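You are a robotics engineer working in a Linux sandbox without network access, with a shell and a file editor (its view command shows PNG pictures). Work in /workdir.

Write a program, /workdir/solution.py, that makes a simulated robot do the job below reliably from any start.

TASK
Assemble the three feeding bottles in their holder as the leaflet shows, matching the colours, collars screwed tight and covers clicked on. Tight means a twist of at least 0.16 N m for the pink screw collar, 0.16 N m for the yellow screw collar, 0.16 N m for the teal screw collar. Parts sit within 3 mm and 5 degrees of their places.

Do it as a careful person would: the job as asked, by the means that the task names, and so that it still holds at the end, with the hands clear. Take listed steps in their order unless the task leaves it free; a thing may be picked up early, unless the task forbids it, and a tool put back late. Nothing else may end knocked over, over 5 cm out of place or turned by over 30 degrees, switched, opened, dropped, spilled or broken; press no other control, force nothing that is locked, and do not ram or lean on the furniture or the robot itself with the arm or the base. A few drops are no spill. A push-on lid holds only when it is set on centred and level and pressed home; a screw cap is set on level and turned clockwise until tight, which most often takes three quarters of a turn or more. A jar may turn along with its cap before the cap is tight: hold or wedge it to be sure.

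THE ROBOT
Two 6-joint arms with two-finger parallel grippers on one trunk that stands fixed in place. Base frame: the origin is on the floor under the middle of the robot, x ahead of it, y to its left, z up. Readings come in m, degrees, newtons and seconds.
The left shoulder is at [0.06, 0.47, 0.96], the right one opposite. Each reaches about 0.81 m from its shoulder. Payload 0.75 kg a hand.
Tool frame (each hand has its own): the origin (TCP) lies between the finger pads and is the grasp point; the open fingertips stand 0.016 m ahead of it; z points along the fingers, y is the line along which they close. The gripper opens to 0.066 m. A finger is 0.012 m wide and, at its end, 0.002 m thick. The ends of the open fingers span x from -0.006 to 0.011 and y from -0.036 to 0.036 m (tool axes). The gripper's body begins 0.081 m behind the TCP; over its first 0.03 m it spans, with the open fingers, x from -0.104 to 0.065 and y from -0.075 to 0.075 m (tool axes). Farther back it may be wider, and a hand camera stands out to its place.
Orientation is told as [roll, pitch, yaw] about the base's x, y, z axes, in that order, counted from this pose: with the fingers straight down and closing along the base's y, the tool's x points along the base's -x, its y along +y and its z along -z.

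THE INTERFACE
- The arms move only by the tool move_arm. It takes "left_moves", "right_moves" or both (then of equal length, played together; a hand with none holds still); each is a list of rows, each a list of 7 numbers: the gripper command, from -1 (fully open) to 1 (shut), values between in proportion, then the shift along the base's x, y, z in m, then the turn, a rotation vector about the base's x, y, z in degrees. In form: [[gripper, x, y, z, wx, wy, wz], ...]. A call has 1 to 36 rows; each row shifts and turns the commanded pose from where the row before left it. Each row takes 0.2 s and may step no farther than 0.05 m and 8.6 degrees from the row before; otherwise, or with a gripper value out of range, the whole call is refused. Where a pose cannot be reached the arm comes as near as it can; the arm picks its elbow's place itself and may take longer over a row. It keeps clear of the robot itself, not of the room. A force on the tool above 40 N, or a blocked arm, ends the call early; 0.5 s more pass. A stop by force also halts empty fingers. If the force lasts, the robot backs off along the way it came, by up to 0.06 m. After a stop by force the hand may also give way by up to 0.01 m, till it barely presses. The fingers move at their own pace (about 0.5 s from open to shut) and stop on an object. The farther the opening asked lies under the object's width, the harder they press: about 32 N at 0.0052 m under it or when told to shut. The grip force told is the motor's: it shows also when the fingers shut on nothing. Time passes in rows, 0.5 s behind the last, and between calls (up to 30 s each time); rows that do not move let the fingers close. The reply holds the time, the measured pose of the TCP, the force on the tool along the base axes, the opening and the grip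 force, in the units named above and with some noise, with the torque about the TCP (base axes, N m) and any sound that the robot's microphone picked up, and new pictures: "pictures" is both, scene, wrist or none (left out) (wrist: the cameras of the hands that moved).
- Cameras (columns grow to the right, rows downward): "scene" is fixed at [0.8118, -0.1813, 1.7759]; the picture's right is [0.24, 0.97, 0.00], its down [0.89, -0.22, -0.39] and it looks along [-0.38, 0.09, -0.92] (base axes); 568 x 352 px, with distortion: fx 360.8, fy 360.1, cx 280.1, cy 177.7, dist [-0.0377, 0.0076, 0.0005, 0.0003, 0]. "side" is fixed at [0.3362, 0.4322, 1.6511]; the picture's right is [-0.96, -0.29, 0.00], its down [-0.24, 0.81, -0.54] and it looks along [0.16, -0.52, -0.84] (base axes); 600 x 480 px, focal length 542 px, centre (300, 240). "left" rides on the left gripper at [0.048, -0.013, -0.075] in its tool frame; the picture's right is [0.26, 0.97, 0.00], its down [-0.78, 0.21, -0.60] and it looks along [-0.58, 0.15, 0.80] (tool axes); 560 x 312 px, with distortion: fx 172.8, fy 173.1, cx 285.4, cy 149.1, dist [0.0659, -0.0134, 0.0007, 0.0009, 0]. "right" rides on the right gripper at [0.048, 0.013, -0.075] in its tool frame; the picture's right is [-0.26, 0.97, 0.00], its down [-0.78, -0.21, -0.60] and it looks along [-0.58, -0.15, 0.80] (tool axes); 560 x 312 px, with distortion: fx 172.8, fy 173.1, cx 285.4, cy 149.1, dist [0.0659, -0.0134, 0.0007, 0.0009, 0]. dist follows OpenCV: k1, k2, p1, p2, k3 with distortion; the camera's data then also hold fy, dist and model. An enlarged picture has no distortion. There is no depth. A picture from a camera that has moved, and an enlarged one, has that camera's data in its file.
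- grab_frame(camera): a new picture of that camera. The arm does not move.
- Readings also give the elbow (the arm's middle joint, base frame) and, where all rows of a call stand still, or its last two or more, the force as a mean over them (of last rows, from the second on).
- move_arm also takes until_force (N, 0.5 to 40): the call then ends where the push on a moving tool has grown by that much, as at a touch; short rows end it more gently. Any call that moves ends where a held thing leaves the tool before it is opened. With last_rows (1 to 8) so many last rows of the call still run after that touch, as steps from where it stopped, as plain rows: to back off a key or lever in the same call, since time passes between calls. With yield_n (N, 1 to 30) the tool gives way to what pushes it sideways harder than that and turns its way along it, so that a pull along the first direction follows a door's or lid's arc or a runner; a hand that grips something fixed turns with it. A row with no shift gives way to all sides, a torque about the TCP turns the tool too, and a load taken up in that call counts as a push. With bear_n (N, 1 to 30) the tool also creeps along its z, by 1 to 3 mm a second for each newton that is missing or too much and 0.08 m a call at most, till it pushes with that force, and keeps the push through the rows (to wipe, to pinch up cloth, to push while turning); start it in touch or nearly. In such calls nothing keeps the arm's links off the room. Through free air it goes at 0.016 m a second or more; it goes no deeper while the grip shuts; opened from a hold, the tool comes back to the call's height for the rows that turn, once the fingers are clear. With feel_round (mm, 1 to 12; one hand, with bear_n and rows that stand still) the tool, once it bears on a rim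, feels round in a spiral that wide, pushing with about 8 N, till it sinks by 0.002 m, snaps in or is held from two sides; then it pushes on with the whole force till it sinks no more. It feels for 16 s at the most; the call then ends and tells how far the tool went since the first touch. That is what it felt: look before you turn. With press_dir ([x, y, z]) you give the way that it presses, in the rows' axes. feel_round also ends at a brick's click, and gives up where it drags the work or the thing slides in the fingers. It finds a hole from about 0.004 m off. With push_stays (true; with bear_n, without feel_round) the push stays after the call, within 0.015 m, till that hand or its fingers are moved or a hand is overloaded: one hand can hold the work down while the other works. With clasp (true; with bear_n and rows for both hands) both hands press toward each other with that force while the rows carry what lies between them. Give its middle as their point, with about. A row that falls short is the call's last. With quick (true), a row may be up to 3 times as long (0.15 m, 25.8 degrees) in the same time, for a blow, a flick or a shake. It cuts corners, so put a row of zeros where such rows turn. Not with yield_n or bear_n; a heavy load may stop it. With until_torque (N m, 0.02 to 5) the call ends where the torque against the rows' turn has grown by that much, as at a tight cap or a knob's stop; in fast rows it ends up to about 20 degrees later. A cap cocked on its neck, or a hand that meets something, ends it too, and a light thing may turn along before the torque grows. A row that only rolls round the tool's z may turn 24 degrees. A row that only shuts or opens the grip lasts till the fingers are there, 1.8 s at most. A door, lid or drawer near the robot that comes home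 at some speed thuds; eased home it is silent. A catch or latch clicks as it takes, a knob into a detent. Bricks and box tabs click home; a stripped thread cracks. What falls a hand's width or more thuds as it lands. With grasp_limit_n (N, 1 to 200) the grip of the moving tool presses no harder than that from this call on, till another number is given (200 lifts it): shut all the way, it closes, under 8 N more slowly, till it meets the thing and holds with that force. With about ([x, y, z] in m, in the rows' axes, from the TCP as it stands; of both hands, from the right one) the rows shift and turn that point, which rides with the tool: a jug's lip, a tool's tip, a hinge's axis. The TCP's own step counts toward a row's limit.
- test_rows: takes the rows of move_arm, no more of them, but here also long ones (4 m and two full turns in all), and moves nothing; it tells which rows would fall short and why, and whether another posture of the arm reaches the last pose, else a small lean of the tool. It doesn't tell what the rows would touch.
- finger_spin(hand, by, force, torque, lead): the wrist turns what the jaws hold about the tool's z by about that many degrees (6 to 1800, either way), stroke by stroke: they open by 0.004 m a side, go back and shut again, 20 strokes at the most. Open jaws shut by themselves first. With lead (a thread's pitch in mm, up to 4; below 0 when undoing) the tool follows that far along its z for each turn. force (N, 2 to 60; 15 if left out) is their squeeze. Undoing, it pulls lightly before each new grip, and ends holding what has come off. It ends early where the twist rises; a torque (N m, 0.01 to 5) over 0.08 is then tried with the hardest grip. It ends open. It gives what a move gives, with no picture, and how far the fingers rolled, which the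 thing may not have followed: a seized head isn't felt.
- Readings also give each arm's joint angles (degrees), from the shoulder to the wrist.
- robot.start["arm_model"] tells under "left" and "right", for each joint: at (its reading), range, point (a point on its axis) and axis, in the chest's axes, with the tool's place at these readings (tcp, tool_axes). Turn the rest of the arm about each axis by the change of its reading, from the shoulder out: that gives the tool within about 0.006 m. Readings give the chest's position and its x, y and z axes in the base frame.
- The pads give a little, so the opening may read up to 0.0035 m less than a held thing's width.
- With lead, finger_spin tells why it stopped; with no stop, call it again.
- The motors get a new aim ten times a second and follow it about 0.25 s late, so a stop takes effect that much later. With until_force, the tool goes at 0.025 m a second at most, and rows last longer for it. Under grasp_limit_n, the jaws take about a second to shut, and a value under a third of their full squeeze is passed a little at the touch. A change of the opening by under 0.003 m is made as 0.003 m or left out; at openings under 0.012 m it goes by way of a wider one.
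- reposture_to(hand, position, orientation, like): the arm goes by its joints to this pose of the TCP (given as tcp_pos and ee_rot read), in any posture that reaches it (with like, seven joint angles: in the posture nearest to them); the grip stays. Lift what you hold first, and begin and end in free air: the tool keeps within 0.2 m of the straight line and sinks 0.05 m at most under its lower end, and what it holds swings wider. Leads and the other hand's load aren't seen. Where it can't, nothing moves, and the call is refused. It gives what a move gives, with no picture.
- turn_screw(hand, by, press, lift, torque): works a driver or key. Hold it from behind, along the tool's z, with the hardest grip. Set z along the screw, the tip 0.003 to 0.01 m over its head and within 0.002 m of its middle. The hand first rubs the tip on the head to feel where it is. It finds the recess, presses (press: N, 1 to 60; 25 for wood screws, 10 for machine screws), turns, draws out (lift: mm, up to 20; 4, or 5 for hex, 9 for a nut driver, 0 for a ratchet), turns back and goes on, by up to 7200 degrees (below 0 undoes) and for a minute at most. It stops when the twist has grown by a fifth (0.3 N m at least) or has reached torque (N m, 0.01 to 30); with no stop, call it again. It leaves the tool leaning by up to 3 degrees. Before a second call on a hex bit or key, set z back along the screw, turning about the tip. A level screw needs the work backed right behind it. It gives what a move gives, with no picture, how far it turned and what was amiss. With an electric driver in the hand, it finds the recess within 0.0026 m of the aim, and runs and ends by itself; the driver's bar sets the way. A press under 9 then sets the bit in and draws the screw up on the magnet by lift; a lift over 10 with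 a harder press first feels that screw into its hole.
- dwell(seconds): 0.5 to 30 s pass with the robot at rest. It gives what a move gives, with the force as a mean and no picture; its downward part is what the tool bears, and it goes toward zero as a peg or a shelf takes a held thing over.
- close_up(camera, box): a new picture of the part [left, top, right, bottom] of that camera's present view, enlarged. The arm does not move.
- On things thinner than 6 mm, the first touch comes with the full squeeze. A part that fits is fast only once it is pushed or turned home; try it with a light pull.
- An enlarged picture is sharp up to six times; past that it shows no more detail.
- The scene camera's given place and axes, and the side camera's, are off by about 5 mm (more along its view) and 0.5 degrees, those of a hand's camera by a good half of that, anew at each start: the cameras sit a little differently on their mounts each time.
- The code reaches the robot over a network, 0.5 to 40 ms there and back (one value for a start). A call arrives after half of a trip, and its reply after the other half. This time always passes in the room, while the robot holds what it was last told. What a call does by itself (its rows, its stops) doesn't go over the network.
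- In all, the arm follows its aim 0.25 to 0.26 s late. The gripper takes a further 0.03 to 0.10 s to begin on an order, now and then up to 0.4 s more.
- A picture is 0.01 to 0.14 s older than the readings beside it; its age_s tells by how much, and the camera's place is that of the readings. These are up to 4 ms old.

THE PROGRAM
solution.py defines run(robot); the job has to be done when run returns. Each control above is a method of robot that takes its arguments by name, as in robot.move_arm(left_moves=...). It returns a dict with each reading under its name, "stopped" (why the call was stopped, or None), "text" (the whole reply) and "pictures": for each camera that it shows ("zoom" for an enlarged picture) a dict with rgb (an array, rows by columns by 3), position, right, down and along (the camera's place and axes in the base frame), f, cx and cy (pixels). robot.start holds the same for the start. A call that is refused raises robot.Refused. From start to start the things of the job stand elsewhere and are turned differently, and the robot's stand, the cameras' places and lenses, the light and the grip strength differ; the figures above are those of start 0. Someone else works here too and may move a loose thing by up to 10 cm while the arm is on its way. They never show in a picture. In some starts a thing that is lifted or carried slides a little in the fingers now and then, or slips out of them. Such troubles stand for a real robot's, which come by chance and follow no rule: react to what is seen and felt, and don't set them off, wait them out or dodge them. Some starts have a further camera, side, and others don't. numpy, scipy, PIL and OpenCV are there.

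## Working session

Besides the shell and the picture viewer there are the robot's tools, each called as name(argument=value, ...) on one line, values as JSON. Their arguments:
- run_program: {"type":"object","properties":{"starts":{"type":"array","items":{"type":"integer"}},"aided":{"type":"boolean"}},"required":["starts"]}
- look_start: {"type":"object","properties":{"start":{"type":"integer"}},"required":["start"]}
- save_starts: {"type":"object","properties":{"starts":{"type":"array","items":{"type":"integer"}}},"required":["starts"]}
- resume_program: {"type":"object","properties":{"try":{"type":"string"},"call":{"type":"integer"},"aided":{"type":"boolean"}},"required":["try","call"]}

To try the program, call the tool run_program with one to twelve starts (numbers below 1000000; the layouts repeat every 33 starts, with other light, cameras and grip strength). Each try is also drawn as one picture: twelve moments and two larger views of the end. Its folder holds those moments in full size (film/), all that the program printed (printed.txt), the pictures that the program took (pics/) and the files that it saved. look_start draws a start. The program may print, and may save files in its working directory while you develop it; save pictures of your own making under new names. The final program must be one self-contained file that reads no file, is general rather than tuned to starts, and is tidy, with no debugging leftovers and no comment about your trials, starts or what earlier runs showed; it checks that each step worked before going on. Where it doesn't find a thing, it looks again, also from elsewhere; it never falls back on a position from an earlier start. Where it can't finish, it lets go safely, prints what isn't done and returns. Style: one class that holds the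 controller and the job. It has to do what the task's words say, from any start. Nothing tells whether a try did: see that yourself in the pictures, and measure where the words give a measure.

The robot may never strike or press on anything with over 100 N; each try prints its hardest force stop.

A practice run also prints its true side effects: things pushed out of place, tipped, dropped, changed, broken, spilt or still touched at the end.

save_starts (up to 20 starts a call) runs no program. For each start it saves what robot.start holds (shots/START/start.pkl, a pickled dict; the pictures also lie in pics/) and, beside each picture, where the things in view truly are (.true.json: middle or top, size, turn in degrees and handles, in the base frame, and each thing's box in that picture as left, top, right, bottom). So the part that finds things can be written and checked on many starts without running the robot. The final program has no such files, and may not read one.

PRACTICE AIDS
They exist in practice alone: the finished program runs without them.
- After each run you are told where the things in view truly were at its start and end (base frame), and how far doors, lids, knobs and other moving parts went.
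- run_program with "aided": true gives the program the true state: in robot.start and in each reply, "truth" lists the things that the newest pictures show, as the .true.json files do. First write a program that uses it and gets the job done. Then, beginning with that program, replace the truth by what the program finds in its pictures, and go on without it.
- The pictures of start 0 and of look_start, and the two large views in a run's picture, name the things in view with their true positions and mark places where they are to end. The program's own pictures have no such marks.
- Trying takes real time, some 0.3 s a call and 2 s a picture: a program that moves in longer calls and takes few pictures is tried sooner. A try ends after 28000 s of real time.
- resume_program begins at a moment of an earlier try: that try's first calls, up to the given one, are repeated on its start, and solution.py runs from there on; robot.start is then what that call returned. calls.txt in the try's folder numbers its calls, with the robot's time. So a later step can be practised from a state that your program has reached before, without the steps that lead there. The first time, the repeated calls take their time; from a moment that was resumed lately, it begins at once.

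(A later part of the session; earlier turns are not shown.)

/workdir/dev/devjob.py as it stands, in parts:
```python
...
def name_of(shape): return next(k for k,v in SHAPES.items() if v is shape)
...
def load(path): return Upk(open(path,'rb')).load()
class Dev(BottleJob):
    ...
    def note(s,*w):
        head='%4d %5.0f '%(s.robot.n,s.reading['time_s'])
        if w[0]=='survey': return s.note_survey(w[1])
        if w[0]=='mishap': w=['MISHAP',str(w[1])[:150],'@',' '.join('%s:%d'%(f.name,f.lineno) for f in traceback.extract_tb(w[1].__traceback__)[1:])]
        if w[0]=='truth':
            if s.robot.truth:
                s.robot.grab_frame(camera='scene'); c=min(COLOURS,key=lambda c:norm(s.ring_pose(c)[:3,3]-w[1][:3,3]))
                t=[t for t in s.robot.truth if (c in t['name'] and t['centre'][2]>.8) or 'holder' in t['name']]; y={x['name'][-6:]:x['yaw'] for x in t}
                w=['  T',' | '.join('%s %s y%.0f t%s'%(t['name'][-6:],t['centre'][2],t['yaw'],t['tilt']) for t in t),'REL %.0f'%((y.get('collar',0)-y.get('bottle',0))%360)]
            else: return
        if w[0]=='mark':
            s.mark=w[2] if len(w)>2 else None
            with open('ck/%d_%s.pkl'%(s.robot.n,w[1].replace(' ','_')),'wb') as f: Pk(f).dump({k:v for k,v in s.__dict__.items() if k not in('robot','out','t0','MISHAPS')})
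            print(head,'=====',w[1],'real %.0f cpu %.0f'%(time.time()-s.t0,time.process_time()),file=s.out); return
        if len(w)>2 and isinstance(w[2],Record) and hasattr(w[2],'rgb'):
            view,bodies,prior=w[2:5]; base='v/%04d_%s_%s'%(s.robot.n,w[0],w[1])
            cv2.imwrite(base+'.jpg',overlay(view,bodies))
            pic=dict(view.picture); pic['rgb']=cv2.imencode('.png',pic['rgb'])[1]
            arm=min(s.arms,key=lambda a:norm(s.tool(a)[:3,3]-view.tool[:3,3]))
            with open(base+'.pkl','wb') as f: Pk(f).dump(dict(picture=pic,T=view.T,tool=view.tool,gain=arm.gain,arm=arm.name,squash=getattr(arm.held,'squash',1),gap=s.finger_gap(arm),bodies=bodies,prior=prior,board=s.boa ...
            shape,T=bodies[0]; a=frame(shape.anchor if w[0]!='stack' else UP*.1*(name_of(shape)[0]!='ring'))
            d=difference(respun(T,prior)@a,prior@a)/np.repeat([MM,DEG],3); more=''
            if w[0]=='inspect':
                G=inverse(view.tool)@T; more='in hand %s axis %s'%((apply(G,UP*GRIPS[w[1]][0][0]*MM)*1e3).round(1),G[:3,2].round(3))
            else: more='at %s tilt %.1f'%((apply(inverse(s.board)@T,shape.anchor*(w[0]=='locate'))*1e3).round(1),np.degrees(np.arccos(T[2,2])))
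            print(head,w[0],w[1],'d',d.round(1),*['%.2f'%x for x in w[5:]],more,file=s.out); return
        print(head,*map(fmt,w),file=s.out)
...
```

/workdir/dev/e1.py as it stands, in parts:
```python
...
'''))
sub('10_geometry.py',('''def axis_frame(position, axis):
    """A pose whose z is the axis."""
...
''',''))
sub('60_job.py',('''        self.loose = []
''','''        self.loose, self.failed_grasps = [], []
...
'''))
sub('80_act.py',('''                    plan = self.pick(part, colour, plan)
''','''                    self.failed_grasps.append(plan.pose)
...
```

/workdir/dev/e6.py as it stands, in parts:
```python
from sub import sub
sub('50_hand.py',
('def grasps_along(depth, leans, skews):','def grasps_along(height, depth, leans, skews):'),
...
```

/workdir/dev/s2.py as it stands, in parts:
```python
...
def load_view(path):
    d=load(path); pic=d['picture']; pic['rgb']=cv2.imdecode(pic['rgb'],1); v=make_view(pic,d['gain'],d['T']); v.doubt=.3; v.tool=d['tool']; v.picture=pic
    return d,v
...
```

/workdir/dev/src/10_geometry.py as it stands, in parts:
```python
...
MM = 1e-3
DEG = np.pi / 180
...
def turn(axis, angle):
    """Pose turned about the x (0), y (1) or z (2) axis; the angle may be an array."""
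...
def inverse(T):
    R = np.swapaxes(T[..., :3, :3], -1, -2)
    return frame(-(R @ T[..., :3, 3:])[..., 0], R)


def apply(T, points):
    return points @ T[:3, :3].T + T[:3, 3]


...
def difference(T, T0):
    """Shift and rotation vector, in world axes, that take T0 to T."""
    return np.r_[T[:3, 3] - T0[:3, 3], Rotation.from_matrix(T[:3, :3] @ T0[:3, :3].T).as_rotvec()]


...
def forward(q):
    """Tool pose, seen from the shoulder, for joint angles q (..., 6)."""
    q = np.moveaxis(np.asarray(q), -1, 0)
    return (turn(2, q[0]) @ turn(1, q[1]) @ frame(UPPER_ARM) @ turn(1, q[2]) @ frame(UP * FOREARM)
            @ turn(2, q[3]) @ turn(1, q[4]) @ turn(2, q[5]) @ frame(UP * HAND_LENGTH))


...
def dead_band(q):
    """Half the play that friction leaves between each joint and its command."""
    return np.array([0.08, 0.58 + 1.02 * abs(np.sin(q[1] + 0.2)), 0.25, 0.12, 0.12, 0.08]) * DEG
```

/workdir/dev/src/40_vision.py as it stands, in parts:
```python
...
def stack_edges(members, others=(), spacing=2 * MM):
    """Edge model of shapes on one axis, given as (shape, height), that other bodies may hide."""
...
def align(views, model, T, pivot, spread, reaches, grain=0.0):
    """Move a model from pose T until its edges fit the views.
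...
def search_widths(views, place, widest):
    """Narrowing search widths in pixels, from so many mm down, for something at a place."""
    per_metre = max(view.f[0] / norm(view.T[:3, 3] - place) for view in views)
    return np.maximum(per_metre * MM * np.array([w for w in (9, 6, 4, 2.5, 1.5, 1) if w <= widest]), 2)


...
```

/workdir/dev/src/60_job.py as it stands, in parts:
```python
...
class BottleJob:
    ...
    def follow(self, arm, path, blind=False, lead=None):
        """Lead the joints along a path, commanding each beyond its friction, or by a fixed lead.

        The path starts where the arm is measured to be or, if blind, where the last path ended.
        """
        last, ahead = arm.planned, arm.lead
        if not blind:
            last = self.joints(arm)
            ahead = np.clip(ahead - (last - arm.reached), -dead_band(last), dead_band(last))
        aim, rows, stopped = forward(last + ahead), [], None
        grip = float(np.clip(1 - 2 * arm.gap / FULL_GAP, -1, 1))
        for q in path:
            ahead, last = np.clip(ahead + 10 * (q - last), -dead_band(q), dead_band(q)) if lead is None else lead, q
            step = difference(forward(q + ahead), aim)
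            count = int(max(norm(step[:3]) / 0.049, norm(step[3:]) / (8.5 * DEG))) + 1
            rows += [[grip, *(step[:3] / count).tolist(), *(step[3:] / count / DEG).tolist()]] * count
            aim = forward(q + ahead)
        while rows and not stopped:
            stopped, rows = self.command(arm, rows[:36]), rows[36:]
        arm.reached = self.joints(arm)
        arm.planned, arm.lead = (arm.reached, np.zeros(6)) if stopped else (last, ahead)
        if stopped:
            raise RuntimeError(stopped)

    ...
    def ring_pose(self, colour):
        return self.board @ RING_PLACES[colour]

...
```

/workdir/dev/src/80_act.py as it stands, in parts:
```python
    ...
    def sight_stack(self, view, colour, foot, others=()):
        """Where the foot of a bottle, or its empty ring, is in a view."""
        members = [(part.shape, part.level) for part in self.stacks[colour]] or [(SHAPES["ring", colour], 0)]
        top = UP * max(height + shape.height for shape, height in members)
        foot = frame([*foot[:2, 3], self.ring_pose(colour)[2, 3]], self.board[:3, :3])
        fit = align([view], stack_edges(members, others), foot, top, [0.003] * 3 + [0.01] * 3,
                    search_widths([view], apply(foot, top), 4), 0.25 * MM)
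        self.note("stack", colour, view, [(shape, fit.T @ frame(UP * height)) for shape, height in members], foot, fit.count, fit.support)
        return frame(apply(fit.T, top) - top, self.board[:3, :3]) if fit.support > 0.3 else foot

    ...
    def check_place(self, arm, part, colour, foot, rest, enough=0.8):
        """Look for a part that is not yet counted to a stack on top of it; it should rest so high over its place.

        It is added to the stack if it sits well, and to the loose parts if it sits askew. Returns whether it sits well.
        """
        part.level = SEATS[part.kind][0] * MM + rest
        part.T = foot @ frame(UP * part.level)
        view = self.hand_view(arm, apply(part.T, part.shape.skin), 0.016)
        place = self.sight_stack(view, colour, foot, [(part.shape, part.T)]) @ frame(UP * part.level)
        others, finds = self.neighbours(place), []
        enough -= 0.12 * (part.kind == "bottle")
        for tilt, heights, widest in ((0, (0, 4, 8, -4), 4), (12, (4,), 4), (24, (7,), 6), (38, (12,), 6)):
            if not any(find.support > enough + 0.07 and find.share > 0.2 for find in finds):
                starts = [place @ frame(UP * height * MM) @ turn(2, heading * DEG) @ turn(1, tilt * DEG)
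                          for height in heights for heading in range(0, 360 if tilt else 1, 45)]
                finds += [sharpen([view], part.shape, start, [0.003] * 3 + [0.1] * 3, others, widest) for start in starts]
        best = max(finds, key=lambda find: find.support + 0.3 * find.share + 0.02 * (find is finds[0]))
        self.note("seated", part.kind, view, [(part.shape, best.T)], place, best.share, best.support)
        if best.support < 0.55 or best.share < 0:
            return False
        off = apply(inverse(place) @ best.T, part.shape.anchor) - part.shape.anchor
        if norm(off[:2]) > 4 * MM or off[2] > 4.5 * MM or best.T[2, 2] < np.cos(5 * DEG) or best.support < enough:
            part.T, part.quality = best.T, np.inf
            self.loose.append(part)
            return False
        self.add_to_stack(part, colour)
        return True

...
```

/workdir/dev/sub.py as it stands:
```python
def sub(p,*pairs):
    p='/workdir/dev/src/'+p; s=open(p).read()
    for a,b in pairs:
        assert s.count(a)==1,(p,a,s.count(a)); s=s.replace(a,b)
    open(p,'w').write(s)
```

```bash
cd /workdir/dev; cat src/40_vision.py | sed -n 330,570p; cat x2.py; cat stub.sh sub.py w1.py
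```

```text
    line = np.arange(-round(radius / pitch), round(radius / pitch) + 1) * pitch
    shifts = np.stack(np.meshgrid(line, line, [0.0]), -1).reshape(-1, 3)
    return shifts[norm(shifts) < radius + pitch / 2]


def search(views, kind, shape, place, radius, board):
    """For each way that the part can rest, its best pose near a place, as (area explained, pose), best first."""
    def best(anchor, headings, tilts, supports, shifts):
        options = []
        for heading in headings if tilts[0] % 180 else [0]:
            T = resting_pose(shape, anchor, heading, tilts, board, supports)
            scores = likeness(views, shape, T, shifts)[0]
            options.append((scores.max(), heading, frame(shifts[scores.argmax()]) @ T))
        return max(options, key=lambda option: option[0])

    def uneven(anchor, supports, span):
        return np.ptp(ground_height(apply(inverse(board), anchor + grid_shifts(span, span / 3)), supports)) > 0

    results = []
    for tilt, low, high in RESTS[kind]:
        leaning = 0 < tilt < 60
        supports = (BOARD, JIG, RACK) if leaning and kind == "tube" else (BOARD, JIG)
        props = supports[1:] if kind == "tube" else supports
        if leaning and not uneven(place, props, radius + 0.025):
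            continue
        count = 24 if shape.height > 0.06 else 8 if leaning else 12
        pitch = 2 * np.pi / count
        _, heading, T = best(place, np.arange(count) * pitch, [tilt], None, grid_shifts(radius, max(radius / 4, 5 * MM)))
        anchor = apply(T, shape.anchor)
        if leaning and not uneven(anchor, props, 0.025):
            continue
        score, _, T = best(anchor, heading + np.arange(-2, 3) * pitch / 3, np.arange(low, high + 1, 3),
                           supports if tilt % 180 else None, grid_shifts(8 * MM, 2 * MM))
        results.append((score, T))
    return sorted(results, key=lambda result: -result[0])


def blobs(view, paint, height, count):
    """Places at that height where a paint gathers, strongest first."""
    per_metre = view.f[0] / abs(view.T[2, 3] - height)
    size = int(per_metre * (0.04 if paint == PAINT["glass"] else 0.024)) | 1
    density = cv2.blur(paint_map(view, paint), (size, size))
    places = []
    for _ in range(count):
        _, peak, _, pixel = cv2.minMaxLoc(density)
        if peak < 0.15:
            break
        places.append(point_at_height(view, np.array(pixel, float), height))
        cv2.circle(density, pixel, int(1.2 * size), 0, -1)
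    return places


def overlap(a, b):
    """Whether two parts would take up the same room."""
    points = apply(inverse(b.T) @ a.T, np.vstack([a.shape.skin, a.shape.anchor]))
    return norm(a.T[:3, 3] - b.T[:3, 3]) < 0.2 and shape_distance(b.shape, points).min() < -7 * MM


def search_widths(views, place, widest):
    """Narrowing search widths in pixels, from so many mm down, for something at a place."""
    per_metre = max(view.f[0] / norm(view.T[:3, 3] - place) for view in views)
    return np.maximum(per_metre * MM * np.array([w for w in (9, 6, 4, 2.5, 1.5, 1) if w <= widest]), 2)


def sharpen(views, shape, T, spread, others=(), widest=6, squeeze=(UP, 1)):
    """A part's pose fitted to its edges, with measures of how well edges and colours agree."""
    fit = align(views, squeezed(stack_edges([(shape, 0)], others), *squeeze), T, shape.anchor, spread,
                search_widths(views, T[:3, 3], widest), 0.25 * MM)
    (area,), (share,) = likeness(views, shape, fit.T)
    support = fit.support
    if shape.main_paint == PAINT["glass"]:
        support *= np.interp(band_match(views, shape, fit.T[None])[0], (0, 0.5, 0.8), (0, 0.88, 1))
    return Record(shape=shape, T=fit.T, support=support, share=share, score=area * support, quality=share * support)


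def centred(T, pads):
    """The pose that a part takes when the finger pads close across its axis and square it between them."""
    axis, closing = T[:3, 2], pads[:3, 1]
    if abs(axis @ closing) > 0.6:
        return T
    nearest = T[:3, 3] + axis * ((pads[:3, 3] - T[:3, 3]) @ axis)
    squared = rotation(np.cross(axis, unit(axis - closing * (axis @ closing))))
    return frame(nearest + closing * ((pads[:3, 3] - nearest) @ closing), squared) @ frame(-nearest) @ T


def slid_poses(view, shape, T, pads):
    """Poses that a part may have slid or swung to between the finger pads, the likeliest by its colours first."""
    options = []
    for swing in np.arange(-90, 91, 7.5) * DEG:
        swung = pads @ turn(1, swing) @ inverse(pads) @ T
        axis = swung[:3, 2]
        along = (pads[:3, 3] - swung[:3, 3]) @ axis - np.arange(0, shape.height, 3 * MM)
        shifts = (along[:, None, None] * axis + np.arange(-12, 13, 3)[:, None] * MM * np.cross(axis, pads[:3, 1]))
        shifts = shifts.reshape(-1, 3)
        glass = shape.main_paint == PAINT["glass"]
        scores = band_match([view], shape, frame(shifts) @ swung) if glass else likeness([view], shape, swung, shifts)[0]
        options.append((scores.max(), frame(shifts[scores.argmax()]) @ swung))
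    return [pose for _, pose in sorted(options, key=lambda option: -option[0])]


def fit_held(view, kind, shape, T, gap, others):
    """The best fit of a part that a hand holds, expected at pose T. A teat is squashed by the fingers."""
    def better(best, starts, squashes):
        for start, squash in product(starts, squashes):
            find = sharpen([view], shape, start, [0.004] * 3 + [0.15] * 3, others, 4, (pads[:3, 1], squash))
            change = difference(respun(find.T, T) @ frame(shape.anchor), T @ frame(shape.anchor))
            find.merit = find.support - min(5 * norm(change[:3]) + 0.2 * norm(change[3:]), 0.1)
            if find.merit > best.merit:
                best, best.squash = find, squash
        return best

    pads = view.tool @ frame(UP * 0.008)
    pressed = np.minimum((gap / MM + 0.5) / np.array([30.2, 36.6]), 1)
    starts, T = [T], centred(T, pads)
    best = better(Record(merit=-1), starts + [T], pressed if kind == "teat" else [1])
    for enough, axis, swings, slides in ((0.92, 1, (-5, 5), (0,)), (0.8, 1, (-12, 0, 12), (-5, 5)),
                                         (0.8, 1, (-30, -20, 20, 30), (0,)), (0.6, 2, (-25, -12, 12, 25), (0,)),
                                         (0.6, 0, (-20, 20), (0,))):
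        if best.support < enough:
            best = better(best, [frame(UP * slide * MM) @ pads @ turn(axis, swing * DEG) @ inverse(pads) @ T
                                 for swing in swings for slide in slides], [best.squash])
    if best.support < 0.78:
        best = better(best, slid_poses(view, shape, T, pads)[:8], [best.squash])
    if kind == "teat":
        best = better(best, [best.T], best.squash + np.array([-0.025, 0.025, -0.05, 0.05]))
    return best


def rest_spread(T):
    return [0.006, 0.006, 0.004] + [0.06 if abs(T[2, 2]) > 0.999 else 0.2] * 3


def fit_part(views, kind, shape, place, radius, board, others=(), tries=2):
    """The part's best fitting poses near a place, found by colour and sharpened on its edges, best first."""
    options = search(views, kind, shape, place, radius, board)
    finds = [sharpen(views, shape, T, rest_spread(T), others) for score, T in options[:tries]
             if score > max(0.6 * options[0][0], 0) and likeness(views, shape, T)[1][0] > 0.15]
    return sorted(finds, key=lambda find: -find.score)


def find_parts(views, wanted, board):
    """All that may be one of the wanted (kind, colour) pairs in the views."""
    finds = []
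    for kind, colour in sorted(set(wanted), key=str):
        shape, places = SHAPES[kind, colour], []
        for view, height in product(views, {"bottle": (0.035,), "tube": (0.018, 0.076)}.get(kind, (0.018,))):
            for place in blobs(view, shape.main_paint, board[2, 3] + height, 3 if kind in ("collar", "cover") else 7):
                if all(norm((place - other)[:2]) > 0.015 for other in places):
                    places.append(place)
        for place in places:
            for find in fit_part(views, kind, shape, place, 0.03 if kind == "bottle" else 0.018, board)[:1]:
                find.kind, find.colour = kind, colour
                finds.append(find)
    return finds


def choose(finds, wanted):
    """The best finds for the wanted (kind, colour) pairs that can all be true together."""
    chosen, wanted = [], list(wanted)
    for find in sorted(finds, key=lambda find: -find.quality * find.score ** 0.5 if find.score > 0 else 0):
        if find.quality > 0.1 and (find.kind, find.colour) in wanted and not any(overlap(find, c) for c in chosen):
            wanted.remove((find.kind, find.colour))
            chosen.append(find)
    return chosen


# ---------------------------------------------------------------- the board and the leaflet

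def rough_board(view, height):
    """Pose of the blue mat in a view that need not be colour balanced."""
    pitch = 0.005
    ground = np.stack(np.meshgrid(np.arange(0.1, 0.95, pitch), np.arange(-0.7, 0.7, pitch), [height], indexing="ij"),
                      -1)[:, :, 0]
    pixels = project(view, ground)
    blue = np.float32(np.clip(10 * blueness(sample(view.rgb, pixels)), -1, 1) * in_view(view, pixels))
    cells = np.moveaxis(np.mgrid[-50:51, -80:81], 0, -1) * pitch
    options = []
    for yaw in np.arange(-15, 16, 2.5) * DEG:
        outside = (np.abs(cells @ turn(2, yaw)[:2, :2]) - BOARD[1][:2]).max(-1)
        kernel = np.select([outside < -0.03, outside < 0, outside < 0.025], [0.2, 1, -1]).astype(np.float32)
        _, score, _, (column, row) = cv2.minMaxLoc(cv2.filter2D(blue, -1, kernel, borderType=cv2.BORDER_CONSTANT))
        options.append((score, frame(ground[row, column]) @ turn(2, yaw)))
    return max(options, key=lambda option: option[0])[1]


def blueness(rgb):
    return (rgb[..., 2] - rgb[..., 0]) / (rgb.sum(-1) + 90)


def mat_colour(view, board):
    """The colour that the mat has in a view, or None if too little of it shows."""
    points = apply(board, np.moveaxis(np.mgrid[-0.14:0.14:0.01, -0.33:0.33:0.01, 0:1], 0, -1)[:, :, 0])
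    pixels = project(view, points)
    colours = sample(view.rgb, pixels)[in_view(view, pixels) & (depth(view, points) > 0) & (sample(view.seen, pixels) > 0.5)]
    if len(colours) < 100:
        return None
    return np.median(colours[blueness(colours) >= 0.5 * np.percentile(blueness(colours), 90)], 0)


def leaflet_points(rise, side):
    """Points on the sheet, from the middle of its lower edge."""
    rise, side = np.broadcast_arrays(rise, side)
    return np.stack([rise * np.cos(LEAFLET_SLOPE), side, rise * np.sin(LEAFLET_SLOPE)], -1).reshape(-1, 3)


def find_leaflet(views, board):
    """Pose of the lower edge of the leaflet that stands behind the board, or None."""
    height, half = LEAFLET_SIZE[0], LEAFLET_SIZE[1] / 2
    rise, side = np.linspace(0.008, 0.7 * height, 12)[:, None], np.linspace(0.008 - half, half - 0.008, 24)
    rim = np.vstack([leaflet_points(0.008, side), leaflet_points(rise, side[[0, -1]])])
    beside = np.vstack([leaflet_points(0, side) - [0.012, 0, 0], leaflet_points(rise, side[[0, -1]] * 1.1)])
    shifts = np.moveaxis(np.mgrid[0.16:0.34:0.005, -0.4:0.4:0.008, 0:1], 0, -1).reshape(-1, 3) - UP * BOARD_THICKNESS
    maps = [paint_map(view, PAINT["glass"]) + paint_map(view, PAINT["cream"]) / 2 - paint_map(view, PAINT["wood"])
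            for view in views]
    options = []
    for yaw in np.arange(-24, 25, 2) * DEG:
        scores = 0
        for view, whiteness in zip(views, maps):
            for points, sign in ((rim, 1), (beside, -1)):
                pixels = project(view, apply(board, apply(turn(2, yaw), points) + shifts[:, None]))
                scores = scores + sign * (sample(whiteness, pixels) * in_view(view, pixels)).mean(1)
        options.append((scores.max(), board @ frame(shifts[scores.argmax()]) @ turn(2, yaw)))
    score, pose = max(options, key=lambda option: option[0])
    return pose if score > 0.5 else None


def hide_surroundings(view, board, leaflet):
    """Leave out the holder, the leaflet and, beyond the table, all that has no strong colour."""
    pixels = np.moveaxis(np.mgrid[:view.size[0]:4.0, :view.size[1]:4.0], 0, -1).swapaxes(0, 1)
    ground = apply(inverse(board), point_at_height(view, pixels, board[2, 3] - BOARD_THICKNESS))
    table = cv2.resize(np.uint8((np.abs(ground - TABLE[0]) < TABLE[1])[..., :2].all(-1)), tuple(view.size.tolist()))
    view.seen *= np.maximum(table, sum(paint_map(view, PAINT[paint]) for paint in COLOURS + ("blue",)).clip(0, 1))
    hide(view, apply(board, box_corners(*HOLDER)))
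    for colour, place in RING_PLACES.items():
        hide(view, apply(board @ place, SHAPES["ring", colour].skin))
    if leaflet is not None:
        sheet = leaflet_points(np.array([[0], [LEAFLET_SIZE[0] + 0.02]]), np.array([-0.5, 0.5]) * LEAFLET_SIZE[1])
        hide(view, apply(leaflet, np.vstack([sheet, sheet * [1.7, 1, 0]])), 4)
from s2 import *
from montage import montage
ims=[]
for f in sorted(glob.glob('../runs/026_start137/v/*stack_pink.pkl'))[-8:]:
    d,v=load_view(f); place=d['prior']; mem=[(s,(T[2,3]-d['bodies'][0][1][2,3])) for s,T in d['bodies']]
    held=glob.glob(f[:-14]+'inspect_*.pkl')+glob.glob(f[:-14]+'seated_tube.pkl'); others=load(held[0])['bodies'] if held else []
    best=None
    for h in range(9):
        T=place@turn(2,h*np.pi/4)@turn(1,2.5*DEG*(h>0))
        fit=align([v],stack_edges(mem,others),T,np.zeros(3),[.002]*3+[.04]*3,search_widths([v],apply(T,UP*.1),4),.25*MM)
        if best is None or fit.support>best.support: best=fit
    print(f[-19:],'%.2f %d'%(best.support,best.count),(apply(inverse(d['board']),best.T[:3,3])*1e3).round(1),np.degrees(best.T[:2,2]).round(1))
    ims.append(overlay(v,[(s,best.T@frame(UP*h)) for s,h in mem]))
montage(ims[-6:],3,'v/m.png',.85)
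printf "import sys\nsys.path.insert(0,'/workdir/dev')\nfrom devjob import *\ndef run(robot): main(robot,lambda j:j.run(),cap=$1)\n" > /workdir/solution.py
def sub(p,*pairs):
    p='/workdir/dev/src/'+p; s=open(p).read()
    for a,b in pairs:
        assert s.count(a)==1,(p,a,s.count(a)); s=s.replace(a,b)
    open(p,'w').write(s)
from devjob import *
import sys
def restore(path):
    j=BottleJob.__new__(BottleJob); j.__dict__.update(load(path)); return j
if __name__=='__main__':
    j=restore(sorted(glob.glob('../runs/023_start122/ck/8[5-9]*cover_1.pkl'))[0]); p=j.loose[0]; arm=j.arms[1]
    print(p.T.round(3),apply(inverse(j.leaflet),p.T[:3,3]),np.degrees(arm.errors[:6]),arm.errors[6:9]); H=grasps('cover')
    for careful in (False,True):
        c,P=j.pick_costs(arm,p,p.T,np.ones(len(H),bool),careful); print(careful,c.min(),np.isfinite(c).sum())
    poses=(p.T@j.TURNS)[:,None]@H.pose; q=j.joints_for(arm,poses); ok=np.isfinite(q).all(-1)&(np.abs(poses[...,2,1])<.72)
    s=strain(q); print(ok.sum(),np.isfinite(s[ok]).sum())
    i=np.argsort(np.where(ok,s+(poses[...,2,1]/.3)**2,np.inf).ravel())[:6]
    for k in i:
        a,b=np.unravel_index(k,s.shape); P=poses[a,b]; pts=hand_points(.061)
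        print('%.1f'%s[a,b],np.degrees(q[a,b]).round(),np.degrees(j.joints_for(arm,frame(UP*.03)@P)).round(),'slant %.0f'%np.degrees(H.slant[b]),P[:3,2].round(2),P[:3,1].round(2),'low %.3f'%(apply(P,pts[:,:3])[:,2].min()-j.board[2,3]))
```

```bash
cd /workdir/runs; for r in 139 143; do n=$(grep -n "out of reach" 026_start$r/log.txt | head -1 | cut -d: -f1); sed -n "$((n-22)),$((n+22))p" 026_start$r/log.txt | cut -c1-190; echo; done
```

```text
 299   406  locate teat d [-0.  -3.1  1.4  0.4  0.3 -0. ] 0.57 0.96 at [ -91.4 -164.6   15.7] tilt 0.5
 301   408  locate teat d [ 0.2  0.2  0.4 -0.2 -0.2  0. ] 0.42 0.98 at [ -91.2 -164.4   16. ] tilt 0.2
 304   412  gripped 27.600 9.400 [2.6 1.4 0.1]
 307   414  inspect teat d [ 3.2  2.3 -0.3  0.8 -0.1 -0. ] 0.87 0.97 in hand [0.3 0.9 9.8] axis [-0.648  0.    -0.761]
 307   414  seat cost 4 [58.4 40.4]
 309   421  inspect teat d [ 1.   1.9 -0.4 -0.  -0.5 -0.2] 0.90 0.96 in hand [-0.5  0.6 11.8] axis [-0.646  0.009 -0.763]
 309   421  stack yellow d [-0.4  1.3  0.1  0.1  0.1  0. ] 182.00 0.65 at [24.5  1.4  9.1] tilt 0.1
 309   421  audit tube 0.024 0.597
 311   422  inspect teat d [ 0.1 -0.  -0.1 -0.   0.1  0. ] 0.90 0.92 in hand [-0.4  0.5 11.9] axis [-0.646  0.008 -0.763]
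 311   422  stack yellow d [ 0.   0.4  0.3  0.   0.  -0. ] 195.00 0.69 at [24.7  1.7  9.3] tilt 0.0
 312   424  lined [0.6 0.2 1.4 0.3 0.1 0.2]
 314   426  dipped [-0.2 -0.7 -1.8 -0.5 -0.1 -0.7] [-7.2, -5.1, 4.2]
 316   427  hooked [-0.9  0.8  0.4 -0.1 -0.8 -1.6] [-8.1, -4.1, 1.6]
 318   430  inspect teat d [ 0.5  0.4 -0.1  9.2 -1.7 -0. ] 1.02 0.86 in hand [-0.6  0.2 12.2] axis [-0.516 -0.025 -0.856]
 318   430  stack yellow d [-0.1  0.4 -0.3  0.  -0.   0. ] 113.00 0.41 at [24.6  2.   8.7] tilt 0.0
 318   430  down [ 2.  -0.8  6.6] [-11.7, -7.3, 3.5]
 319   431  relaxed 10.380
 322   433  inspect teat d [-1.  -1.6  0.3  0.9 -0.8 -0.1] 0.97 0.92 in hand [ 0.4  0.5 10.6] axis [-0.499 -0.017 -0.866]
 322   433  stack yellow d [ 0.6 -0.1  0.1 -0.  -0.1  0. ] 191.00 0.75 at [25.3  1.9  9.1] tilt 0.1
 324   435  lined [-0.343 -0.236  0.802  0.167 -0.356 -0.363]
 327   438  dipped [-0.8 -0.2 -1.9 -0.1  0.4  0.2] [-10.2, -4.7, 2.4]
 329   439  hooked [ 0.7  0.  -0.1  0.  -0.9 -1.4] [-2.5, -3.3, 2.6]
 329   439  MISHAP a pose is out of reach @ advance:2005 seat:1840 move_line:1115 move_through:1121
 329   439  ===== teat 2 real 1033 cpu 65
 332   441  inspect teat d [-0.2 -0.4  0.4  1.7 -1.6 -0.2] 1.00 0.95 in hand [ 0.4  0.6 10. ] axis [-0.466 -0.004 -0.885]
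 333   442  aside 0.631 [ 0.499 -0.215  0.745] [0. 0. 1.]
 336   450  inspect teat d [-1.8  1.1  1.3  1.5  0.7 -0. ] 0.97 0.94 in hand [1.5 0.8 7.8] axis [-0.484 -0.023 -0.875]
 348   464  track 0.569 [-0.239  0.243 -0.    -0.     0.     0.024]
 363   464  surveyed 8 of 8 pcov:t1/q0.90 tcov:t1/q0.87 ycov:t0/q0.80 tcol:t1/q0.78 ycol:t0/q0.74 pcol:t0/q0.70 tea:t0/q0.47 tea:t1/q0.38
 365   476  stack yellow d [ 0.7  0.7  1.6  0.   0.  -0. ] 139.00 0.82 at [25.7  0.7 10.6] tilt 0.0
 365   476  seated teat d [ 0.1 -0.  -3.1  0.5 -0.2  0. ] -0.43 0.64 at [ 25.9   0.8 116.1] tilt 0.5
 365   476  plan right 0.472 True 30.200 40.000
 367   480  locate teat d [ 0.1 -3.   1.8  0.4  0.5  0. ] 0.59 0.95 at [ -84.5 -160.5   16.1] tilt 0.4
 369   482  locate teat d [-0.  -0.1 -0.4 -0.2 -0.1  0. ] 0.42 0.96 at [ -84.5 -160.6   15.7] tilt 0.1
 372   486  gripped 32.600 9.600 [ 2.  -0.2 -0.9]
 375   488  inspect teat d [ 2.4  3.   0.3 -1.1  2.6  0. ] 0.90 0.97 in hand [0.5 2.8 7.6] axis [-0.661  0.046 -0.749]
 375   488  seat cost 4 [59.5 41.5]
 377   493  inspect teat d [-0.1  0.   0.1 -0.1 -0.9 -0.1] 0.89 0.97 in hand [0.5 2.9 7.5] axis [-0.649  0.051 -0.759]
 377   493  stack yellow d [ 0.8 -0.  -0.4 -0.1 -0.   0. ] 186.00 0.66 at [25.9 -0.1  8.6] tilt 0.1
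 377   493  audit tube 0.083 0.619
 379   494  inspect teat d [-0.2 -0.  -0.  -0.1  0.8  0. ] 0.89 0.96 in hand [0.6 2.8 7.4] axis [-0.659  0.051 -0.75 ]
 379   494  stack yellow d [ 0.6 -0.5  0.1 -0.  -0.   0. ] 180.00 0.67 at [26.4 -0.6  9.1] tilt 0.0
 381   496  lined [-0.124 -0.638 -0.023 -0.181 -0.181 -0.106]
 382   497  dipped [-0.835 -0.98   0.558 -0.107 -0.062 -0.157] [1.8, 2.9, 2.8]
 384   499  hooked [-0.2  0.6 -0.1  0.6  0.8  2.3] [-6.5, -7.1, 2.7]

 207   278  locate teat d [ 0.5  0.4  0.  -1.7  0.7 -0. ] 0.50 0.96 at [ 115.  -336.4   13.7] tilt 0.6
 209   280  locate teat d [-0.   0.7 -0.5  0.  -0.1  0. ] 0.38 0.99 at [ 115.  -335.7   13.2] tilt 0.6
 212   284  gripped 26.700 2.800 [2.2 1.  2.7]
 215   286  inspect teat d [-0.5 -0.4  1.3  0.  -0.2  0. ] 0.89 0.94 in hand [3.  1.3 8.5] axis [-0.709 -0.005 -0.706]
 215   286  seat cost 4 [63.1 45.1]
 217   293  inspect teat d [ 0.7  0.3 -0.2 -0.1 -0.  -0. ] 0.89 0.92 in hand [2.7 1.3 9.3] axis [-0.709 -0.002 -0.705]
 217   293  stack pink d [-0.2  0.   1.2  0.   0.1 -0. ] 208.00 0.88 at [24.7 80.1 10.2] tilt 0.1
 217   293  audit tube 0.314 0.942
 219   294  inspect teat d [ 1.4  0.6 -0.1  0.4 -0.6  0. ] 0.91 0.97 in hand [ 2.2  1.1 10.7] axis [-0.701 -0.002 -0.713]
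 219   294  stack pink d [-0.5 -0.2  1.4  0.   0.1  0. ] 222.00 0.90 at [24.2 79.9 10.4] tilt 0.1
 220   296  lined [ 0.6  0.1  1.5  0.4 -0.  -0.1]
 223   298  dipped [ 0.946  0.48   0.451  0.141 -0.336 -0.152] [-2.6, -3.6, 2.7]
 225   300  hooked [0.1 0.4 3.5 0.6 0.1 1.9] [-4.5, -8.1, 2.7]
 227   302  inspect teat d [ -0.7  -0.4   0.9   6.4 -12.1  -0. ] 1.02 0.92 in hand [2.4 1.1 9.2] axis [-0.513  0.008 -0.858]
 227   302  stack pink d [ 1.1  1.3 -0.9 -0.  -0.   0. ] 193.00 0.73 at [25.5 81.   8.1] tilt 0.1
 227   302  down [-2.5 -1.5  7.5] [-7.6, -11.9, 2.0]
 228   304  relaxed 13.816
 231   306  inspect teat d [-2.6 -1.   1.2 -0.7  1.1 -0. ] 0.97 0.96 in hand [3.3 1.5 6.4] axis [-0.532  0.008 -0.847]
 231   306  stack pink d [ 0.5 -1.7  0.3  0.   0.  -0. ] 212.00 0.87 at [25.9 79.4  9.3] tilt 0.0
 231   306  lined [-0.   0.8  1.2 -0.8  1.1 -0.3]
 232   307  dipped [-0.3  0.8  1.7  0.2 -0.2  0.3] [6.9, 12.4, -1.9]
 234   309  hooked [-0.4  0.5  1.9  1.7 -0.8  2.6] [-3.8, -5.9, -2.3]
 234   309  MISHAP a pose is out of reach @ advance:2005 seat:1840 move_line:1115 move_through:1121
 234   309  ===== teat 3 real 654 cpu 50
 237   310  inspect teat d [ 1.   0.4 -0.4  0.5 -0.8 -0. ] 1.00 0.97 in hand [3.  1.4 7.5] axis [-0.519  0.009 -0.855]
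 238   312  aside 0.245 [0.391 0.039 0.758] [0. 0. 1.]
 240   317  inspect teat d [ 0.   0.1 -0.1 -0.1 -0.   0. ] 1.00 0.95 in hand [3.  1.3 7.6] axis [-0.52   0.009 -0.854]
 250   331  track 0.562 [ 0.026  0.715 -0.     0.     0.     0.051]
 260   331  surveyed 9 of 9 pcov:t1/q0.93 ycov:t1/q0.86 tcov:t0/q0.82 pcol:t1/q0.73 ycol:t0/q0.64 tea:t1/q0.55 tcol:t1/q0.50 tea:t0/q0.49 tea:t2/q0.48
 262   343  stack pink d [-1.4  0.1  0.6  0.1 -0.1 -0. ] 172.00 0.74 at [23.8 80.3  9.6] tilt 0.1
 262   343  seated teat d [-0.8  0.3 -0.6  0.3 -0.4  0. ] -0.42 0.61 at [ 23.   80.4 117.6] tilt 0.5
 262   343  plan left 0.139 True 30.200 25.000
 264   347  locate teat d [-0.9  0.9  2.2  1.   0.2  0. ] 0.48 0.95 at [-104.7   19.4   15.8] tilt 1.1
 266   349  locate teat d [ 0.2 -0.1 -0.6 -0.2 -0.1 -0. ] 0.56 0.99 at [-104.5   19.3   15.2] tilt 0.8
 268   352  gripped 26.700 3.000 [-0.6 -1.7  0.6]
 271   354  inspect teat d [-1.3 -0.8  1.2  1.2  0.7  0. ] 0.88 0.95 in hand [ 0.5 -0.7  8.6] axis [-0.442  0.022 -0.897]
 271   354  seat cost 4 [44.2 26.3]
 273   360  inspect teat d [ 0.7  0.1 -0.5  0.1 -0.1  0. ] 0.88 0.90 in hand [ 0.4 -0.6  9.5] axis [-0.441  0.019 -0.897]
 273   360  stack pink d [0.1 0.1 0.9 0.  0.1 0. ] 216.00 0.76 at [25.  80.2  9.9] tilt 0.1
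 273   360  audit tube 0.478 0.820
 275   361  inspect teat d [-0.2  0.   0.1  0.1  0.3  0. ] 0.88 0.94 in hand [ 0.4 -0.6  9.2] axis [-0.445  0.019 -0.895]
 275   361  stack pink d [-0.8  0.2  1.1  0.1  0.1  0. ] 219.00 0.83 at [24.2 80.4 10.1] tilt 0.1
 278   364  lined [-0.297  0.267  0.046  0.35  -0.007  0.466]
 281   367  dipped [ 1.   1.8  0.4  0.1 -0.1  0.1] [-4.0, 5.0, 1.7]
 283   368  hooked [-0.  -0.9  2.6 -1.  -0.3 -1.6] [-4.5, 4.0, 1.8]
```

```bash
cd /workdir/dev; cp -r src src_1150; cat > /tmp/p1.py <<'EOF'
import sys; sys.path.insert(0,'/workdir/dev')
from sub import sub
sub('50_hand.py' if False else '10_geometry.py',
('''0.25, 0.12, 0.12, 0.08]) * DEG
''','''0.25, 0.12, 0.12, 0.08]) * DEG


def command_for(q, lead):
    """The pose to command for posture q, with a lead on the joints' friction and on the shoulder's sag."""
    return forward(q + lead - dead_band(q) * [0, 1.15, 0, 0, 0, 0])
'''))
sub('60_job.py',
('aim, rows, stopped = forward(last + ahead), [], None','aim, rows, stopped = command_for(last, ahead), [], None'),
('step = difference(forward(q + ahead), aim)','step = difference(command_for(q, ahead), aim)'),
('aim = forward(q + ahead)','aim = command_for(q, ahead)'))
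sub('80_act.py',
('''        """Where the foot of a bottle, or its empty ring, is in a view."""''',
 '''        """Where a bottle, or its empty ring, is in a view: the foot straight under its top, should it lean a little."""'''),
('''        fit = align([view], stack_edges(members, others), foot, top, [0.003] * 3 + [0.01] * 3,
                    search_widths([view], apply(foot, top), 4), 0.25 * MM)
''','''        model, widths = stack_edges(members, others), search_widths([view], apply(foot, top), 4)
        fit = align([view], model, foot, top, [0.003] * 3 + [0.01] * 3, widths, 0.25 * MM)
        if self.stacks[colour] and fit.support < 0.6:
            ring = self.ring_pose(colour)
            leaning = max((align([view], model, ring @ turn(2, heading * DEG) @ turn(1, 2.5 * DEG), np.zeros(3),
                                 [0.002] * 3 + [0.04] * 3, widths, 0.25 * MM) for heading in range(0, 360, 45)),
                          key=lambda fit: fit.support)
            fit = leaning if leaning.support > fit.support + 0.12 else fit
'''),
('enough -= 0.12 * (part.kind == "bottle")','enough -= 0.12 * (part.kind in ("bottle", "tube"))'),
)
EOF
grep -n "def dead_band" src/*.py; python /tmp/p1.py && python build.py; cat s2.py | head -30
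```

```text
src/10_geometry.py:119:def dead_band(q):
from devjob import *
import sys,collections
def load_view(path):
    d=load(path); pic=d['picture']; pic['rgb']=cv2.imdecode(pic['rgb'],1); v=make_view(pic,d['gain'],d['T']); v.doubt=.3; v.tool=d['tool']; v.picture=pic
    return d,v
if __name__=='__main__':
  res=collections.defaultdict(list)
  for run in sorted(glob.glob('../runs/021_*')):
    L=open(run+'/log.txt').read().split('\n'); first=[]
    for i,l in enumerate(L):
        if 'seat cost' in l and len(L)>i+2 and ' stack ' in L[i+2]: first.append(L[i+2].split())
    for w in first:
        d,v=load_view(run+'/v/%04d_stack_%s.pkl'%(int(w[0]),w[3])); di=load(glob.glob(run+'/v/%04d_inspect_*.pkl'%int(w[0]))[0])
        shape,T=d['bodies'][-1]; kind=name_of(shape)[0]
        others=di['bodies']+[b for b in d['all'] if b[0] is not shape or norm(b[1][:3,3]-T[:3,3])>.02]
        others=di['bodies']+d['bodies'][:-1]+[b for b in d['all'] if norm((b[1][:3,3]-T[:3,3])[:2])>.03]
        fit=align([v],stack_edges([(shape,0)],others),T,shape.anchor,[.001]*2+[.002]+[.02]*3,search_widths([v],T[:3,3],1.5),.25*MM)
        hs,hT=di['bodies'][0]; hide(v,apply(hT,hs.skin)); a,sh=likeness([v],shape,T)
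        if kind not in('ring',): res[kind].append('%s/%s:%.2f,%.2f'%(run[-3:],w[0],fit.support,sh[0]))
  for k,v in res.items(): print(k,' '.join(v))
```

```bash
cd /workdir/dev; cat > x9.py <<'EOF'
from s2 import *
import time
n=0;k=0;t0=time.time()
for run in sorted(glob.glob('../runs/026_*')):
  L=[l.split() for l in open(run+'/log.txt') if ' stack ' in l]
  for w in L:
    sup=float(w[w.index('at')-1]); n+=1
    if sup>=.6: continue
    f=run+'/v/%04d_stack_%s.pkl'%(int(w[0]),w[3])
    d,v=load_view(f)
    if name_of(d['bodies'][0][0])[0]=='ring': continue
    k+=1
    mem=[(s,(inverse(d['bodies'][0][1])@T)[2,3]) for s,T in d['bodies']]
    pre=f[:f.index('stack_')]
    held=glob.glob(pre+'inspect_*.pkl'); others=load(held[0])['bodies'] if held else []
    seated=glob.glob(pre+'seated_*.pkl')
    if seated: e=load(seated[0]); others=[(e['bodies'][0][0],e['prior'])]
    top=UP*max(h+s.height for s,h in mem); foot=d['prior']; ring=d['board']@RING_PLACES[w[3]]
    model,widths=stack_edges(mem,others),search_widths([v],apply(foot,top),4)
    fit=align([v],model,foot,top,[.003]*3+[.01]*3,widths,.25*MM)
    le=max((align([v],model,ring@turn(2,h*DEG)@turn(1,2.5*DEG),np.zeros(3),[.002]*3+[.04]*3,widths,.25*MM) for h in range(0,360,45)),key=lambda f:f.support)
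    if le.support>fit.support+.06: print(run[-3:],w[0],w[3],len(mem),'%.2f -> %.2f'%(fit.support,le.support),((apply(le.T,top)-apply(fit.T,top))*1e3).round(1),'tilt %.1f'%np.degrees(np.arccos(le.T[2,2])), 'TAKEN' if le.support>fit.support+.12 else '')
print(n,k,time.time()-t0)
EOF
python x9.py
```

```text
137 154 teal 1 0.55 -> 0.91 [ 0.8 -5.8 -1. ] tilt 3.4 TAKEN
137 193 pink 1 0.51 -> 0.76 [-0.1 -4.  -0.2] tilt 2.4 TAKEN
137 195 pink 1 0.46 -> 0.63 [-3.6 -3.8 -0.5] tilt 2.5 TAKEN
137 198 pink 1 0.48 -> 0.76 [-1.4 -3.2 -0.7] tilt 2.0 TAKEN
137 201 pink 1 0.49 -> 0.81 [ 0.9 -3.6 -0.3] tilt 2.4 TAKEN
137 220 pink 1 0.56 -> 0.72 [-3.5 -5.9  0.1] tilt 2.8 TAKEN
137 233 pink 1 0.27 -> 0.41 [6.3 0.6 0.1] tilt 3.2 TAKEN
139 294 pink 2 0.48 -> 0.82 [ 2.   1.1 -1.4] tilt 2.0 TAKEN
139 318 yellow 2 0.44 -> 0.60 [ 1.6  3.8 -0.5] tilt 2.6 TAKEN
139 386 yellow 2 0.59 -> 0.66 [ 1.1  0.  -0.3] tilt 2.2 
139 693 yellow 4 0.34 -> 0.46 [-7.2  0.6 -0.7] tilt 2.5 
139 719 yellow 4 0.40 -> 0.47 [-5.6 -6.7 -1. ] tilt 2.9 
139 724 yellow 4 0.34 -> 0.45 [ 4.2 -0.5 -0.6] tilt 1.7 
139 751 yellow 4 0.42 -> 0.49 [-6.4 -1.5 -0. ] tilt 2.5 
139 756 yellow 4 0.38 -> 0.45 [-1.2 -6.7 -0.6] tilt 2.2 
139 839 yellow 4 0.30 -> 0.42 [-5.9  0.   0.7] tilt 2.1 TAKEN
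139 924 yellow 4 0.40 -> 0.46 [ 2.8  2.7 -0.5] tilt 1.9 
139 1006 yellow 4 0.31 -> 0.39 [-4.3 -4.6 -0.1] tilt 2.3 
139 1010 yellow 4 0.41 -> 0.47 [ 3.7 -3.4 -0.2] tilt 2.4 
139 1090 yellow 4 0.33 -> 0.39 [-0.3 -5.7  0.2] tilt 2.2 
139 1095 yellow 4 0.35 -> 0.44 [ 2.9  4.7 -0.5] tilt 2.3 
139 1263 yellow 4 0.35 -> 0.42 [-4.9 -4.1 -0.4] tilt 2.5 
139 1352 yellow 4 0.33 -> 0.44 [ 4.5 -4.  -0.3] tilt 2.4 
139 1432 yellow 4 0.32 -> 0.39 [ 6.  -1.4 -1. ] tilt 2.3 
139 1436 yellow 4 0.37 -> 0.43 [ 5.4 -2.2 -0.3] tilt 2.4 
139 1521 yellow 4 0.33 -> 0.44 [ 2.7  4.3 -0.3] tilt 2.0 
140 181 pink 1 0.20 -> 0.65 [4.1 1.3 0.1] tilt 2.3 TAKEN
140 462 yellow 3 0.58 -> 0.66 [-1.2  2.8  1.1] tilt 2.1 
141 238 teal 1 0.54 -> 0.61 [-2.9 -0.  -0.5] tilt 2.1 
144 343 teal 2 0.53 -> 0.62 [-2.   4.6  0.1] tilt 2.3 
146 243 pink 2 0.60 -> 0.90 [-1.5 -2.7 -0.3] tilt 1.3 TAKEN
146 619 teal 3 0.56 -> 0.69 [-0.6 -1.2 -0.4] tilt 1.4 TAKEN
146 772 pink 4 0.56 -> 0.82 [-1.6 -3.3  1.1] tilt 1.8 TAKEN
147 169 yellow 1 0.55 -> 0.65 [ 3.   3.6 -0.7] tilt 2.8 
147 191 pink 1 0.41 -> 0.58 [-4.4  2.8 -1.2] tilt 2.5 TAKEN
980 53 17.167693376541138
```

```bash
cd /workdir/runs; ls 026_start146; cat 026_start146/printed.txt | tail -5; ls 026_start146/film | head -40; python - <<'EOF'
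import json,glob
for f in sorted(glob.glob('/workdir/runs/026_start146/**/*.json',recursive=True))[:3]: print(f)
EOF
```

```text
calls.log
calls.txt
ck
film
film.png
log.txt
pics
printed.txt
solution.py
v
All three bottles are assembled.
00_0s.png
01_34s.png
02_75s.png
03_135s.png
04_198s.png
05_278s.png
06_379s.png
07_506s.png
08_695s.png
09_813s.png
10_948s.png
11_1085s.png
/workdir/runs/026_start146/pics/000_left.json
/workdir/runs/026_start146/pics/000_right.json
/workdir/runs/026_start146/pics/000_scene.json
```

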